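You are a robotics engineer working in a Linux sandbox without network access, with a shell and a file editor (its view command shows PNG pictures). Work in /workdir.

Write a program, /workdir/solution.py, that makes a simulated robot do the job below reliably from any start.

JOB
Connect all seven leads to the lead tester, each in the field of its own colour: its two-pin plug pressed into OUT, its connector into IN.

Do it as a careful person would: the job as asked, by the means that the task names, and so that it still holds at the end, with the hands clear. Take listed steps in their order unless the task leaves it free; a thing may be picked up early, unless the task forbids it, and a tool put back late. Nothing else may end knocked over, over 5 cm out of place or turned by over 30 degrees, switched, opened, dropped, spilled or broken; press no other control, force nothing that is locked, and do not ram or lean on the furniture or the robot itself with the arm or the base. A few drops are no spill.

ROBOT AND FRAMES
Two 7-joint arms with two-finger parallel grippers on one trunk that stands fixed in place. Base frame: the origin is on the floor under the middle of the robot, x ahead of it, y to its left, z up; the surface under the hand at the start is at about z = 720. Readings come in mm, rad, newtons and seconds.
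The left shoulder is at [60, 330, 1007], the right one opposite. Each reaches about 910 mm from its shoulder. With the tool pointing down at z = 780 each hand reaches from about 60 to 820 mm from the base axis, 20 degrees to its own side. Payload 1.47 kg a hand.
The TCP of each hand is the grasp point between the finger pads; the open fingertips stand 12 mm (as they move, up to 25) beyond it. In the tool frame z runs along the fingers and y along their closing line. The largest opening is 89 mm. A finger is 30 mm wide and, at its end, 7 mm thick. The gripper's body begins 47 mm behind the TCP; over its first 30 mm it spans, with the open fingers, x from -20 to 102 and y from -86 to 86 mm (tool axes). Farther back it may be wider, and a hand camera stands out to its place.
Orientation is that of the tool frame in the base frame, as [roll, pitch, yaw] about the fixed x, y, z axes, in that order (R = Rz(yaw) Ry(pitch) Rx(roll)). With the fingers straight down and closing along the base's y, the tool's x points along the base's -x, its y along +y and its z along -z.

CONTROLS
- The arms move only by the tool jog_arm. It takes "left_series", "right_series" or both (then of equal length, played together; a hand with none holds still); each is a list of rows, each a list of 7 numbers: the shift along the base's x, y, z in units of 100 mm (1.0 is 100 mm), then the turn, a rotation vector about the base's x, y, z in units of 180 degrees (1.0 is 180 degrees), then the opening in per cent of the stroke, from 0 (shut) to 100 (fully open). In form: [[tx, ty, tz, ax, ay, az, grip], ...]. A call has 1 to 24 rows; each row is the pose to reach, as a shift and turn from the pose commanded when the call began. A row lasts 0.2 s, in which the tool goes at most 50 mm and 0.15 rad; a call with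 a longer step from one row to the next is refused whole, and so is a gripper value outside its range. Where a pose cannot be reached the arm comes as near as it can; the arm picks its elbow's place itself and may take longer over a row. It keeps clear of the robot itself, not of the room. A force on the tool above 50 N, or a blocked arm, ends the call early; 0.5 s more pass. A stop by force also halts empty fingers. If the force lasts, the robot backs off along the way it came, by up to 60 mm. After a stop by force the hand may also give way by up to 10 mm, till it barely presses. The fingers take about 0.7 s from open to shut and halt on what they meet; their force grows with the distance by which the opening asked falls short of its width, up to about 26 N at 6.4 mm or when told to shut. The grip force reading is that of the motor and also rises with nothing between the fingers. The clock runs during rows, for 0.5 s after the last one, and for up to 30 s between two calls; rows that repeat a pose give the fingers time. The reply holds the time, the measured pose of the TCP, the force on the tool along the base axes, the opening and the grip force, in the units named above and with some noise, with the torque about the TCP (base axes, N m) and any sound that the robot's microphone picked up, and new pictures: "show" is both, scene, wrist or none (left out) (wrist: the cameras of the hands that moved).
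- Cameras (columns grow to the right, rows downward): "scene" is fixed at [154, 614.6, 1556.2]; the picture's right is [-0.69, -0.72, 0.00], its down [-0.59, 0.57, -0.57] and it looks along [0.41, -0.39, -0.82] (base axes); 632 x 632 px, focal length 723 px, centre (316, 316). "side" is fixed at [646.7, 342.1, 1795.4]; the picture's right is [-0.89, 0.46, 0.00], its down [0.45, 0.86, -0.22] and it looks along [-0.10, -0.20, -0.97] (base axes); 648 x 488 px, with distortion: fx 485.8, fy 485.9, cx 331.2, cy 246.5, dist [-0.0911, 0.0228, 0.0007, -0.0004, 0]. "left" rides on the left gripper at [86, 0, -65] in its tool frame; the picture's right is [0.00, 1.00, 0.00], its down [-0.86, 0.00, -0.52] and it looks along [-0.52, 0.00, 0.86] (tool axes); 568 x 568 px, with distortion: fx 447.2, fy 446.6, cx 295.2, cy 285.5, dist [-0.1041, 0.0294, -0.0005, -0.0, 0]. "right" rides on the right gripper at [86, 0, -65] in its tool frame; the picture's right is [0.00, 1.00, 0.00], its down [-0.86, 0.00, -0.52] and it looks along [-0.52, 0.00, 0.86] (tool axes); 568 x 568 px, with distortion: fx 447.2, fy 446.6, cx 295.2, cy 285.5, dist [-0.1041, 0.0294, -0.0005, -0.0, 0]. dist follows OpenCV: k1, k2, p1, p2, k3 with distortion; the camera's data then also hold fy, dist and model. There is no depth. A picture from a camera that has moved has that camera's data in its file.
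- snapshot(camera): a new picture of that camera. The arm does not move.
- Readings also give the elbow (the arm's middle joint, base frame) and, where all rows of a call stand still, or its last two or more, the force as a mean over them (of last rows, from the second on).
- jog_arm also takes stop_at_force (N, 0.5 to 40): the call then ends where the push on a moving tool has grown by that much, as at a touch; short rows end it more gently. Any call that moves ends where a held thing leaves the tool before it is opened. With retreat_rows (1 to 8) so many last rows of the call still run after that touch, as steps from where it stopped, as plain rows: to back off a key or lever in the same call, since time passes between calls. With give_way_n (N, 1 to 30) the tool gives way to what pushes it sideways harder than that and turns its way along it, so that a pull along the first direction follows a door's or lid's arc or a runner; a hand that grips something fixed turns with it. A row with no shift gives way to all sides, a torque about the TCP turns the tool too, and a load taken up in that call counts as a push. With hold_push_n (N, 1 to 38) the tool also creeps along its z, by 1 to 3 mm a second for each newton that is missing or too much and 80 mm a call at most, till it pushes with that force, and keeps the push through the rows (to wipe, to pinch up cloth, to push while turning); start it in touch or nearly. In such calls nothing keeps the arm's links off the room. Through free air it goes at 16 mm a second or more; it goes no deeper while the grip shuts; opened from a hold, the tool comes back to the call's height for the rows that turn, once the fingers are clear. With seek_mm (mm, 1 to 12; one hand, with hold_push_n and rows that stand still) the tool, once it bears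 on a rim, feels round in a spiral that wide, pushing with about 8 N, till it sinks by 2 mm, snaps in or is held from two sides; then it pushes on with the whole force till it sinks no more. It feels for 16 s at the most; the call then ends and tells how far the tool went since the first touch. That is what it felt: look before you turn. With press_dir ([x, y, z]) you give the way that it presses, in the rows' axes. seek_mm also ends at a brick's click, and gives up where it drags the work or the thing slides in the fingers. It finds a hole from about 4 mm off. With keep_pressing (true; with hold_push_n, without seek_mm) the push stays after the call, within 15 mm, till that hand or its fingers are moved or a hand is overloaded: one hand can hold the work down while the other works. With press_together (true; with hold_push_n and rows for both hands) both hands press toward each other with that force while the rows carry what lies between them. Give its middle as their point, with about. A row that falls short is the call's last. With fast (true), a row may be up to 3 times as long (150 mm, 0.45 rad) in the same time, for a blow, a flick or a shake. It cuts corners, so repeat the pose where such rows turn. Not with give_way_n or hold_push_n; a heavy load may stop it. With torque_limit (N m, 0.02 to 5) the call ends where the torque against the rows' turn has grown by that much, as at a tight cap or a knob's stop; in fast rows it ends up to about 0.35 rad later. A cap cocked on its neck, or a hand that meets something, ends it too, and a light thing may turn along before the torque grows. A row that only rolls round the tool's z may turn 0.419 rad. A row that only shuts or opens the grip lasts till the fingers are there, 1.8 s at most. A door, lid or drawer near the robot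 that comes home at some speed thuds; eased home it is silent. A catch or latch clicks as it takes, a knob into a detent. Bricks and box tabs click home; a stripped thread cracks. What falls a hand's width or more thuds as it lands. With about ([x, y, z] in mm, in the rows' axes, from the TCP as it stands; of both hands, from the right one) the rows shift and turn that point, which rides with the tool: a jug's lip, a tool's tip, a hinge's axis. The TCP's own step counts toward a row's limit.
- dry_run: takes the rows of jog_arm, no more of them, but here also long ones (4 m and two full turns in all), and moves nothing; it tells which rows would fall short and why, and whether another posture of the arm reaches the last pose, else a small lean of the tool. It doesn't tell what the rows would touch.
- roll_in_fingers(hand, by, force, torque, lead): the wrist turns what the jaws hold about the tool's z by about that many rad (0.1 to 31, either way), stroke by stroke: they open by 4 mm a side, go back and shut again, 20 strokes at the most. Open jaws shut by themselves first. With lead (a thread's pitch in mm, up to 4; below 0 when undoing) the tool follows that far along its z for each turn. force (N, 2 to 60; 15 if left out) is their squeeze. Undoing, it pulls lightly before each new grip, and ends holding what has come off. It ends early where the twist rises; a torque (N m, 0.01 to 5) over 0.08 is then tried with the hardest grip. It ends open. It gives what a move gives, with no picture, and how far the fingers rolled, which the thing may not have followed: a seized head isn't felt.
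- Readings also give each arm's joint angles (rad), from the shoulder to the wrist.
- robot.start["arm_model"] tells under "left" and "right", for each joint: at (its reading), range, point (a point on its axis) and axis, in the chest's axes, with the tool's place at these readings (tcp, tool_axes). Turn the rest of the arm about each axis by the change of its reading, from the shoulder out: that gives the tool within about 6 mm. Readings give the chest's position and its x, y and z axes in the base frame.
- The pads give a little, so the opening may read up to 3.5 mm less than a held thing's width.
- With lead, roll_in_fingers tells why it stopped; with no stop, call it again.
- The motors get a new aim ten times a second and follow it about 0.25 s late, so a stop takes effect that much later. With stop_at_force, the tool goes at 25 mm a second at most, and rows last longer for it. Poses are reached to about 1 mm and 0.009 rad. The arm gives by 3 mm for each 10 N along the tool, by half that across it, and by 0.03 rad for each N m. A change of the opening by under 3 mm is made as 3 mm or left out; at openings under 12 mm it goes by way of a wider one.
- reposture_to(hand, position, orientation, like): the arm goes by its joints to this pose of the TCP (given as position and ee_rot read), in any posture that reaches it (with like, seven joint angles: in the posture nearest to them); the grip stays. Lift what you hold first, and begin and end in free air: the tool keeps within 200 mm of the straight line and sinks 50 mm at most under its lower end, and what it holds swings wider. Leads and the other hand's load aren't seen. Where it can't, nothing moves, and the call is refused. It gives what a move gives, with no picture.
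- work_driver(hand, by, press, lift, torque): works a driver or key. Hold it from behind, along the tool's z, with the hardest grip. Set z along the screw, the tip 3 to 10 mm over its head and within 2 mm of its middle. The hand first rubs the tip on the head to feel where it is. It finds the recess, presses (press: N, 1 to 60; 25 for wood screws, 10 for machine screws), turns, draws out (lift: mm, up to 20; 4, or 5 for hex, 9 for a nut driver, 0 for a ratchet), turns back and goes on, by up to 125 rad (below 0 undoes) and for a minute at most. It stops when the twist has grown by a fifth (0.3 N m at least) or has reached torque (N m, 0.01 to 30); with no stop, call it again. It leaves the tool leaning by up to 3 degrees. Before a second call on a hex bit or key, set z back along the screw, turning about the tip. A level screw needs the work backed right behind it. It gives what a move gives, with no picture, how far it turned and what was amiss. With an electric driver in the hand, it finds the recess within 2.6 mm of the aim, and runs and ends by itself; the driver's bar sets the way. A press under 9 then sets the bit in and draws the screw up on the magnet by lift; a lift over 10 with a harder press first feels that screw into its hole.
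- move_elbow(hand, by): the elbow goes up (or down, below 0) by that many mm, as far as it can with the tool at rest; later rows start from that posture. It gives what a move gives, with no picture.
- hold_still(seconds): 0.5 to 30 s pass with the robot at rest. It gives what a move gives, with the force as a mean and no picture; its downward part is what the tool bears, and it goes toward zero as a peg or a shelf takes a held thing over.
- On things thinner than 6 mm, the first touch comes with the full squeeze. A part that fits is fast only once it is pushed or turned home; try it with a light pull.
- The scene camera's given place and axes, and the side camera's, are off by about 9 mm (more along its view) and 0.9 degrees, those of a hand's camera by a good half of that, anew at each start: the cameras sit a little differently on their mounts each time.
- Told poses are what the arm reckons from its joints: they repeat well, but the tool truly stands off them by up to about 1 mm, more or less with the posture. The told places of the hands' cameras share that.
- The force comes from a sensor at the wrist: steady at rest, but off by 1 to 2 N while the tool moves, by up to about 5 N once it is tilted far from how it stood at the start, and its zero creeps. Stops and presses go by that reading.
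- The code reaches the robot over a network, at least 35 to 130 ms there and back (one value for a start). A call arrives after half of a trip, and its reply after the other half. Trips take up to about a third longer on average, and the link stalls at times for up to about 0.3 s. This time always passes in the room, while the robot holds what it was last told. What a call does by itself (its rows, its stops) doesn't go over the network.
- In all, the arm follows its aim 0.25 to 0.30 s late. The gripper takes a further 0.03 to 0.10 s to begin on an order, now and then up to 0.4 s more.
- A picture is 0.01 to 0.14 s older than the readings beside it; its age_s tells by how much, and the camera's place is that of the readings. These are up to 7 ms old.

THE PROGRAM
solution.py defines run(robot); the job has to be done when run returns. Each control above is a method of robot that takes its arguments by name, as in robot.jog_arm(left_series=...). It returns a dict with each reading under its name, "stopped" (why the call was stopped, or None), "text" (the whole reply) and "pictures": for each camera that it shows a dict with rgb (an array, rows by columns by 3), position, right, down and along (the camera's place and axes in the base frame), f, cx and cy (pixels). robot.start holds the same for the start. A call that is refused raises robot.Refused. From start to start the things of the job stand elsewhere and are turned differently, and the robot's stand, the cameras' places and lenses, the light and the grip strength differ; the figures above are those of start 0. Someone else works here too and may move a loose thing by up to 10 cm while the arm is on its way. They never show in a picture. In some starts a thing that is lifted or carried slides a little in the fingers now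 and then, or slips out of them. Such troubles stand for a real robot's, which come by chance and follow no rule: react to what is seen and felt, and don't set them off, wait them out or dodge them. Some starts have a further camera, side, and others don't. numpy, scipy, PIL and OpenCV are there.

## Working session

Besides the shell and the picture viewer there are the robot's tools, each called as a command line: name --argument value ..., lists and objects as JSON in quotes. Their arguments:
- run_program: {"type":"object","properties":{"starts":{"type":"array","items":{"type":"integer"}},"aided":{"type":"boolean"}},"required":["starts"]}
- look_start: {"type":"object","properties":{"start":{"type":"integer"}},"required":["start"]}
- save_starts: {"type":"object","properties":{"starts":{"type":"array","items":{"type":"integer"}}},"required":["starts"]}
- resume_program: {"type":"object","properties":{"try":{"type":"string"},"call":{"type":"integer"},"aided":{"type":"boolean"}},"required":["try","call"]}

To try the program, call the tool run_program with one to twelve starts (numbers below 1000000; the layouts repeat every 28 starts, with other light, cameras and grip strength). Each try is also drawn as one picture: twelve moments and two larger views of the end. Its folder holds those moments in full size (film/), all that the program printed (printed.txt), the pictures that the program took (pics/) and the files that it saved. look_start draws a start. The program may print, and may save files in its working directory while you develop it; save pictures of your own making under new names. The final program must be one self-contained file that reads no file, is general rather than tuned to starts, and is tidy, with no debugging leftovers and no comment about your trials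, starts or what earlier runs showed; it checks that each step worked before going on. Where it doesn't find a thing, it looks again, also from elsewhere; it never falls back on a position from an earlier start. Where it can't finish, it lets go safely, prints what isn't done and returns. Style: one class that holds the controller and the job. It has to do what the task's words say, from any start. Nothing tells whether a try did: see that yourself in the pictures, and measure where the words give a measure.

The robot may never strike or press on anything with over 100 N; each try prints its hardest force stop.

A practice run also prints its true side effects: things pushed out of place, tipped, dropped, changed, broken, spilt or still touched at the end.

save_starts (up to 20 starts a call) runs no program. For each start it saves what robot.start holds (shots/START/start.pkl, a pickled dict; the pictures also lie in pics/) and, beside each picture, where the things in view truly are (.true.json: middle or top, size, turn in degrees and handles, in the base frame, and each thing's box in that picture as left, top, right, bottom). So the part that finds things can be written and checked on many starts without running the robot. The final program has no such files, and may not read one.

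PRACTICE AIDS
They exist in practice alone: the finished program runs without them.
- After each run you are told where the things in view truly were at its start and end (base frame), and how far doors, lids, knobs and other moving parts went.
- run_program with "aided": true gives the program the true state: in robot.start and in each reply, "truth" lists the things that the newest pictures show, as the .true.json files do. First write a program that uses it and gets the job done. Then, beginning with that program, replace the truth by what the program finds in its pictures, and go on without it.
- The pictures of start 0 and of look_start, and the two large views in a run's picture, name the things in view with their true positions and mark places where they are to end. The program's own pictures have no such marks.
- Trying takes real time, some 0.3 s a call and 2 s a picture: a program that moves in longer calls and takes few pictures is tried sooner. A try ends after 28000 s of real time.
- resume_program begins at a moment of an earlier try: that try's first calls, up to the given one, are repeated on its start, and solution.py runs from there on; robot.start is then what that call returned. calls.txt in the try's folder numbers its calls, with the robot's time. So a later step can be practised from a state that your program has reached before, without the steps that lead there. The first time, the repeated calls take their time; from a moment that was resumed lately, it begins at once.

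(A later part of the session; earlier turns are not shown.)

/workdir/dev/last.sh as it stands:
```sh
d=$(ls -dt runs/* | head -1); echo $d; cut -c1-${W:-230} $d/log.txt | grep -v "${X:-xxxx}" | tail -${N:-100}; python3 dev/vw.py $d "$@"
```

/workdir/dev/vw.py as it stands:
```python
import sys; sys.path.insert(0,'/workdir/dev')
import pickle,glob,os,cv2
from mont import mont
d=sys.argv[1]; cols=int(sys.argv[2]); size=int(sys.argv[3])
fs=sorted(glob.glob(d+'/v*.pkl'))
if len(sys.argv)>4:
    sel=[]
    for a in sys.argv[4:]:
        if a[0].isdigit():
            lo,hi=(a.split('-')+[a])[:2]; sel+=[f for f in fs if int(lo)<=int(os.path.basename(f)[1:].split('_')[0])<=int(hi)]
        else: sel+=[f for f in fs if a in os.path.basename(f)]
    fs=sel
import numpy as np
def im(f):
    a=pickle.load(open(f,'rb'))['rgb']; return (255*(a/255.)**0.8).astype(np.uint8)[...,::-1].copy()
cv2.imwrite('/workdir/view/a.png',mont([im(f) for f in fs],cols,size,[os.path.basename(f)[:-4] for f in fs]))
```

```bash
cd /workdir; X=zzz W=300 N=150 sh dev/last.sh 5 300
```

```text
runs/012_start0
<find_connector (view,view) [5.4s]
>put_in (white,connector) (view,view)
STATE 61
>plan_transfer (white,connector) <[473.1  43.8 740.3] x=[-69 -26 -68] z=[ 40  64 -66]>
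<plan_transfer (left,<[478.9  42.5 765.4] x=[-82 -50  29] z=[-32  -1 -95]>,<[-20.6   0.   15.5] x=[50  0 87] z=[ 87   0 -50]>,legs) [0.0s]
>take left (white,connector) <[478.9  42.5 765.4] x=[-82 -50  29] z=[-32  -1 -95]> legs (view,view)
    #62 jog r n=4 t=93 real=0.5/25 p=[498.7, -49.6, 1042.5] F=[1.4, 0.1, -1.4] gap=88.9 q=[0.332, 0.126, -0.017, 1.772, 0.627, 1.339, -2.723]
    #63 rep r n=0 t=95 real=0.5/25 p=[353.7, -344.8, 1093.5] F=[0.2, -0.2, 0.0] gap=88.9 q=[-0.042, -0.702, -0.005, 2.3, -0.005, 1.449, -2.299]
    #64 rep l n=0 t=100 real=1.3/26 p=[483.9, 32.3, 1028.1] F=[-0.6, -0.4, -0.3] gap=88.9 q=[0.262, 0.412, 0.358, 1.33, 0.052, 1.691, -2.009]
    #65 jog l n=5 t=102 real=0.5/27 p=[484.4, 34.3, 835.7] F=[0.0, -0.4, 0.4] gap=88.9 q=[0.284, 0.538, 0.3, 1.702, 0.035, 1.197, -2.068]
    #66 jog l n=1 t=103 real=0.3/27 p=[484.3, 34.0, 834.6] F=[0.0, -0.5, -0.1] gap=37.2 q=[0.284, 0.539, 0.3, 1.702, 0.035, 1.197, -2.068]
    #67 look left plug:[573.0, 193.0, 785.0] yaw 100.0 tilt 0 connector:[474.0, 44.0, 742.0] yaw -54.0 tilt 48
>fit_near (view,view,view) white connector [473.1  43.8 740.3]
<fit_near fit(like=0.88 score=2468 lying=False [473.4  44.4 740.5] x=[-69 -25 -68] z=[-39 -66  64]) [0.6s]
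    #68 jog l n=1 t=105 real=0.4/29 p=[480.6, 37.8, 792.3] F=[0.0, -0.3, -0.4] gap=37.2 q=[0.297, 0.595, 0.286, 1.745, 0.009, 1.105, -2.042]
    #69 jog l n=1 t=106 real=0.5/30 p=[478.1, 41.9, 766.6] F=[0.0, -0.4, 0.0] gap=37.2 q=[0.297, 0.635, 0.281, 1.761, -0.003, 1.058, -2.044]
    #70 jog l n=1 t=108 real=0.8/30 p=[478.1, 41.9, 766.8] F=[-0.1, -0.2, 0.4] gap=21.3 q=[0.297, 0.635, 0.281, 1.761, -0.003, 1.058, -2.044]
<take (<[478.2  41.7 767. ] x=[-81 -52  27] z=[-33   1 -95]>,<[-20.6   0.   17.5] x=[50  0 87] z=[ 87   0 -50]>) [6.2s]
    #71 jog l n=4 t=109 real=1.1/31 p=[477.8, 41.9, 844.9] F=[0.1, -0.5, -0.5] gap=21.3 q=[0.271, 0.496, 0.311, 1.737, 0.024, 1.21, -2.039]
    #72 look left plug:[573.0, 193.0, 785.0] yaw 100.0 tilt 0 connector:[474.0, 45.0, 819.0] yaw -59.0 tilt 48
    #73 jog l n=10 t=112 real=2.2/34 p=[501.4, 180.5, 866.0] F=[-0.2, -0.4, -0.4] gap=21.3 q=[0.082, -0.028, 0.241, 2.531, -0.927, 0.288, -1.792]
>press_in left (white,connector) <[-20.6   0.   17.5] x=[50  0 87] z=[ 87   0 -50]>
    #74 look left plug:[573.0, 193.0, 785.0] yaw 100.0 tilt 0 connector:[518.0, 184.0, 846.0] yaw -79.0 tilt 2
    #75 jog l n=2 t=113 real=1.0/36 p=[500.2, 180.4, 827.3] F=[0.2, -0.6, -0.8] gap=21.3 q=[0.079, 0.093, 0.222, 2.494, -1.29, 0.26, -1.457]
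    #76 jog l n=2 t=117 real=3.4/39 p=[499.3, 179.1, 804.9] F=[0.5, -0.9, 0.2] gap=20.8 q=[0.113, 0.164, 0.201, 2.461, -1.632, 0.291, -1.11] the left tool went since the first touch: [-1.0, -0.7, -10.8] heard: snap stopped in row 2 (left hand): it sank and bears again, or is held from two sides; the
    #77 jog l n=1 t=118 real=0.4/40 p=[499.3, 179.1, 804.8] F=[-0.1, -0.6, -0.4] gap=28.9 q=[0.113, 0.164, 0.201, 2.461, -1.632, 0.291, -1.11]
    #78 jog l n=3 t=120 real=0.3/40 p=[465.8, 173.6, 854.3] F=[-0.1, -0.5, -0.7] gap=28.9 q=[0.138, -0.084, 0.232, 2.618, -1.262, 0.288, -1.415]
    #79 jog l n=4 t=121 real=0.5/41 p=[466.6, 173.8, 1023.7] F=[0.1, -0.3, -0.3] gap=88.9 q=[0.396, -0.459, 0.084, 2.503, -0.508, 0.677, -2.154]
<put_in left [16.6s]
    #80 jog l n=3 t=122 real=0.3/41 p=[389.7, 148.7, 1124.8] F=[0.3, -0.6, -0.3] gap=88.9 q=[0.586, -0.569, -0.014, 2.199, -0.127, 1.229, -2.409]
    #81 look left plug:[573.0, 193.0, 785.0] yaw 100.0 tilt 0 connector:[517.0, 183.0, 787.0] yaw -80.0 tilt 0
>put_in (blue,plug) ()
STATE 81
>plan_transfer (blue,plug) <[404.  398.4 727.5] x=[ 53 -85   0] z=[  0   0 100]>
<plan_transfer (left,<[392.3 417.  746.9] x=[ 27 -42  87] z=[ 46 -73 -50]>,<[-22.    0.   19.4] x=[50  0 87] z=[ 87   0 -50]>,legs) [0.1s]
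>take left (blue,plug) <[392.3 417.  746.9] x=[ 27 -42  87] z=[ 46 -73 -50]> legs ()
    #82 rep l n=0 t=125 real=0.6/42 p=[392.3, 417.2, 1024.3] F=[-0.1, -0.6, -0.4] gap=88.9 q=[-0.56, -0.372, -0.283, 2.487, 0.906, 1.452, -2.14]
    #83 jog l n=5 t=126 real=0.4/43 p=[391.9, 417.3, 816.0] F=[-0.2, -0.5, -0.2] gap=88.9 q=[-0.506, 0.185, -0.307, 2.567, 1.166, 1.227, -2.749]
    #84 jog l n=1 t=128 real=0.4/43 p=[392.5, 416.5, 816.0] F=[-0.1, -0.4, -0.3] gap=43.9 q=[-0.504, 0.183, -0.305, 2.567, 1.168, 1.225, -2.747]
    #85 look left plug:[403.0, 397.0, 727.0] yaw -148.0 tilt 90 connector:[447.0, 426.0, 727.0] yaw -148.0 tilt 90
>fit_near (view) blue plug [404.  398.4 727.5]
<fit_near fit(like=0.90 score=941 lying=True [403.7 397.  727.5] x=[ 53 -85   0] z=[  0   0 100]) [0.3s]
    #86 jog l n=1 t=129 real=0.3/45 p=[391.8, 415.8, 772.6] F=[-0.2, -0.4, -0.5] gap=43.9 q=[-0.52, 0.356, -0.283, 2.517, 1.237, 1.229, -2.875]
    #87 jog l n=1 t=130 real=0.4/45 p=[392.5, 415.6, 746.8] F=[0.0, -0.4, -0.3] gap=43.9 q=[-0.522, 0.44, -0.264, 2.496, 1.292, 1.204, -2.937]
    #88 jog l n=1 t=132 real=0.6/46 p=[392.3, 415.5, 746.9] F=[-0.2, -0.6, -0.2] gap=28.1 q=[-0.522, 0.438, -0.264, 2.496, 1.292, 1.204, -2.937]
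<take (<[392.2 415.6 746.9] x=[ 26 -43  87] z=[ 46 -74 -50]>,<[-22.    0.   19.4] x=[50  0 87] z=[ 87   0 -50]>) [3.7s]
    #89 jog l n=4 t=133 real=0.9/46 p=[391.8, 415.6, 845.2] F=[0.0, -0.4, -0.5] gap=28.1 q=[-0.504, 0.08, -0.312, 2.583, 1.108, 1.241, -2.655]
    #90 look left plug:[403.0, 397.0, 826.0] yaw -148.0 tilt 90 connector:[448.0, 426.0, 730.0] yaw -144.0 tilt 88
    #91 jog l n=20 t=138 real=3.0/50 p=[395.1, 113.9, 878.3] F=[0.0, -0.3, -0.8] gap=28.1 q=[-0.368, -0.565, 1.183, 2.745, 0.241, 0.337, -2.353]
    #92 jog l n=6 t=140 real=1.3/52 p=[561.6, 142.7, 869.0] F=[-0.5, -0.6, -0.6] gap=28.1 q=[-1.611, -0.356, 2.028, 2.353, 0.028, 0.202, -2.489]
>press_in left (blue,plug) <[-22.    0.   19.4] x=[50  0 87] z=[ 87   0 -50]>
    #93 look left plug:[581.0, 146.0, 847.0] yaw 100.0 tilt 1 connector:[472.0, 360.0, 736.0] yaw 35.0 tilt 74
    #94 jog l n=3 t=142 real=1.2/54 p=[562.3, 142.7, 829.3] F=[0.0, -0.5, -0.2] gap=28.1 q=[-1.773, -0.443, 2.211, 2.36, 0.087, 0.096, -2.499]
    #95 jog l n=2 t=145 real=4.3/58 p=[561.7, 141.1, 806.8] F=[0.1, -0.4, 0.2] gap=28.1 q=[-1.838, -0.499, 2.292, 2.363, 0.099, 0.03, -2.484] the left tool went since the first touch: [-0.2, -0.5, -11.9] heard: snap stopped in row 2 (left hand): it sank and bears again, or is held from two sides; th
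    #96 jog l n=1 t=146 real=0.9/59 p=[561.8, 140.9, 807.1] F=[0.7, -1.1, 0.7] gap=35.6 q=[-1.836, -0.499, 2.29, 2.36, 0.099, 0.035, -2.484]
    #97 jog l n=3 t=148 real=0.9/60 p=[531.6, 136.7, 858.0] F=[0.1, -0.7, -0.6] gap=35.9 q=[-1.421, -0.379, 1.897, 2.449, 0.012, 0.155, -2.416]
    #98 jog l n=4 t=149 real=0.3/60 p=[532.2, 135.6, 1023.0] F=[0.3, 0.0, -0.6] gap=88.9 q=[-0.686, -0.405, 1.084, 2.248, 0.089, 0.637, -2.594]
<put_in left [18.2s]
>find_connector left blue
    #99 jog l n=7 t=151 real=0.4/60 p=[459.7, 54.4, 1047.4] F=[0.1, -0.3, -0.2] gap=88.9 q=[-0.824, 0.164, 1.443, 1.784, 0.0, 1.339, -1.761]
    #100 look left plug:[581.0, 145.0, 785.0] yaw 100.0 tilt 0 connector:[471.0, 366.0, 732.0] yaw -5.0 tilt 74
    #101 jog l n=5 t=153 real=0.5/62 p=[439.9, 221.7, 1046.5] F=[0.0, -0.9, 0.1] gap=88.9 q=[-1.497, 0.597, 2.005, 1.967, -0.347, 1.534, -2.398]
    #102 look left plug:[581.0, 145.0, 785.0] yaw 100.0 tilt 0 connector:[471.0, 366.0, 732.0] yaw -5.0 tilt 74
    #103 jog l n=9 t=156 real=0.7/64 p=[501.5, 301.9, 893.1] F=[0.3, -0.2, -0.2] gap=88.9 q=[-0.819, 0.508, 1.194, 1.939, -0.707, 1.47, -2.217]
    #104 look left plug:[581.0, 145.0, 785.0] yaw 100.0 tilt 0 connector:[471.0, 366.0, 732.0] yaw -5.0 tilt 74
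    #105 jog l n=16 t=160 real=0.9/65 p=[463.4, 467.2, 877.2] F=[0.3, -0.7, -0.1] gap=88.9 q=[-1.803, 0.805, 1.386, 2.094, -0.215, 1.154, -2.688]
    #106 look left plug:[581.0, 145.0, 785.0] yaw 100.0 tilt 0 connector:[471.0, 366.0, 732.0] yaw -5.0 tilt 74
>fit_near (view,view,view,view) blue connector [472.6 367.  731.4]
<fit_near fit(like=0.78 score=2514 lying=True [473.  366.5 727. ] x=[  6 100   0] z=[  0   0 100]) [0.9s]
<find_connector (view,view) [7.1s]
>put_in (blue,connector) (view,view)
STATE 106
>plan_transfer (blue,connector) <[473.  366.5 727. ] x=[  6 100   0] z=[  0   0 100]>
<put_in SETBACK no way
Traceback (most recent call last):
  File "solution.py", line 1189, in run
    j.connect(c)
    ~~~~~~~~~^^^
  File "solution.py", line 1121, in connect
    self.put_in((colour, 'connector'), self.find_connector(hand, colour))
    ~~~~~~~~~~~^^^^^^^^^^^^^^^^^^^^^^^^^^^^^^^^^^^^^^^^^^^^^^^^^^^^^^^^^^
  File "solution.py", line 1157, in g
    try: r=f(s,*a,**k)
           ~^^^^^^^^^^
  File "solution.py", line 1175, in put_in
    s._colour=end[0]; keep(s); return _put(s,end,*a,**k)
                                      ~~~~^^^^^^^^^^^^^^
  File "solution.py", line 1107, in put_in
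    raise Setback('no way')
<run_path>.Setback: no way

>put_in (green,plug) ()
STATE 106
>plan_transfer (green,plug) <[698.3 281.8 727.5] x=[   7 -100    0] z=[  0   0 100]>
<plan_transfer (left,<[696.8 303.7 746.9] x=[  3 -50  87] z=[  6 -86 -50]>,<[-22.    0.   19.4] x=[50  0 87] z=[ 87   0 -50]>,legs) [0.1s]
>take left (green,plug) <[696.8 303.7 746.9] x=[  3 -50  87] z=[  6 -86 -50]> legs ()
    #107 jog l n=17 t=166 real=1.1/68 p=[697.3, 303.8, 816.5] F=[-0.1, -0.8, 0.0] gap=88.9 q=[-0.853, 1.229, 0.962, 1.342, 0.152, 1.082, -1.854]
    #108 jog l n=1 t=167 real=0.3/69 p=[697.0, 303.6, 816.8] F=[-0.1, -0.7, -0.1] gap=43.7 q=[-0.855, 1.225, 0.962, 1.346, 0.154, 1.082, -1.852]
    #109 look left
>fit_near (view) green plug [698.3 281.8 727.5]
<fit_near fit(like=0.91 score=938 lying=True [698.3 281.2 727.5] x=[   6 -100    0] z=[  0   0 100]) [0.3s]
    #110 jog l n=1 t=168 real=0.3/70 p=[697.6, 303.1, 773.2] F=[0.2, -0.7, 0.4] gap=43.7 q=[-0.82, 1.307, 0.929, 1.297, 0.133, 1.066, -1.902]
    #111 jog l n=1 t=170 real=0.4/70 p=[696.1, 303.4, 745.0] F=[0.2, -0.7, -0.1] gap=43.7 q=[-0.796, 1.363, 0.906, 1.251, 0.119, 1.07, -1.932]
    #112 jog l n=1 t=171 real=0.5/71 p=[696.2, 303.3, 746.0] F=[0.3, -0.6, 0.3] gap=28.1 q=[-0.798, 1.36, 0.906, 1.253, 0.119, 1.07, -1.932]
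<take (<[697.  303.2 746.9] x=[  3 -50  87] z=[  5 -86 -50]>,<[-22.    0.   19.4] x=[50  0 87] z=[ 87   0 -50]>) [3.5s]
    #113 jog l n=4 t=172 real=0.7/71 p=[696.6, 302.8, 844.5] F=[-0.1, -0.9, -0.3] gap=28.1 q=[-0.871, 1.19, 0.995, 1.353, 0.145, 1.108, -1.817]
    #114 look left
    #115 jog l n=20 t=177 real=2.9/75 p=[401.8, 101.9, 872.2] F=[0.1, -0.6, -0.8] gap=28.1 q=[-1.988, 0.223, 2.609, 2.634, -0.73, 0.492, -1.569]
    #116 jog l n=9 t=179 real=1.7/77 p=[578.6, 47.9, 869.6] F=[-0.2, -0.4, -0.5] gap=28.1 q=[-2.068, -0.37, 2.599, 2.079, -0.456, 0.393, -1.976]
>press_in left (green,plug) <[-22.    0.   19.4] x=[50  0 87] z=[ 87   0 -50]>
    #117 look left
    #118 jog l n=3 t=181 real=0.9/78 p=[577.5, 49.0, 828.8] F=[0.0, -0.5, -0.5] gap=28.1 q=[-2.068, -0.463, 2.587, 2.098, -0.452, 0.288, -1.948]
    #119 jog l n=2 t=185 real=3.7/82 p=[578.4, 46.6, 806.4] F=[1.2, -0.9, -0.1] gap=28.1 q=[-1.988, -0.55, 2.503, 2.107, -0.485, 0.195, -1.857] the left tool went since the first touch: [-0.4, -0.7, -12.2] heard: snap stopped in row 2 (left hand): it sank and bears again, or is held from two sides; 
    #120 jog l n=1 t=186 real=0.5/83 p=[578.4, 46.7, 806.3] F=[0.0, -0.4, -0.4] gap=35.9 q=[-1.988, -0.55, 2.503, 2.107, -0.485, 0.195, -1.857]
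    #121 jog l n=3 t=187 real=0.3/83 p=[546.4, 41.4, 856.7] F=[0.2, -0.6, -0.5] gap=35.9 q=[-1.834, -0.37, 2.407, 2.185, -0.546, 0.318, -1.824]
    #122 jog l n=4 t=189 real=0.3/83 p=[546.4, 42.3, 1022.5] F=[0.2, -0.3, -0.5] gap=88.4 q=[-1.676, -0.044, 2.318, 2.005, -0.546, 0.775, -1.991]
<put_in left [16.2s]
>find_connector left green
    #123 jog l n=6 t=190 real=0.4/84 p=[490.3, -70.2, 1047.8] F=[0.0, -0.4, 0.3] gap=88.4 q=[-2.166, -0.703, 2.592, 0.852, 0.405, 1.852, -2.36]
    #124 look left
    #125 jog l n=5 t=193 real=0.5/85 p=[457.2, 130.6, 1045.3] F=[0.1, -0.4, -0.2] gap=88.4 q=[-2.021, 0.044, 2.407, 1.843, 0.155, 1.442, -2.608]
    #126 look left
    #127 jog l n=7 t=196 real=0.6/87 p=[470.8, 182.8, 951.8] F=[0.1, -0.5, -0.3] gap=88.4 q=[-2.082, -0.222, 2.484, 1.85, -0.094, 1.454, -2.4]
    #128 look left
    #129 jog l n=13 t=200 real=1.1/89 p=[431.7, 346.9, 932.5] F=[0.0, -0.7, 0.0] gap=88.4 q=[-2.218, 0.456, 1.916, 2.393, 0.244, 1.066, -2.742]
    #130 look left
>fit_near (view,view,view,view) green connector [443.2 244.7 788.2]
<fit_near fit(like=0.84 score=2581 lying=True [455.3 267.9 727. ] x=[-15  99   0] z=[  0   0 100]) [0.6s]
<find_connector (view,view) [6.8s]
>put_in (green,connector) (view,view)
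STATE 130
>plan_transfer (green,connector) <[455.3 267.9 727. ] x=[-15  99   0] z=[  0   0 100]>
<put_in SETBACK no way
Traceback (most recent call last):
  File "solution.py", line 1189, in run
    j.connect(c)
    ~~~~~~~~~^^^
  File "solution.py", line 1121, in connect
    self.put_in((colour, 'connector'), self.find_connector(hand, colour))
    ~~~~~~~~~~~^^^^^^^^^^^^^^^^^^^^^^^^^^^^^^^^^^^^^^^^^^^^^^^^^^^^^^^^^^
  File "solution.py", line 1157, in g
    try: r=f(s,*a,**k)
           ~^^^^^^^^^^
  File "solution.py", line 1175, in put_in
    s._colour=end[0]; keep(s); return _put(s,end,*a,**k)
                                      ~~~~^^^^^^^^^^^^^^
  File "solution.py", line 1107, in put_in
    raise Setback('no way')
<run_path>.Setback: no way
```

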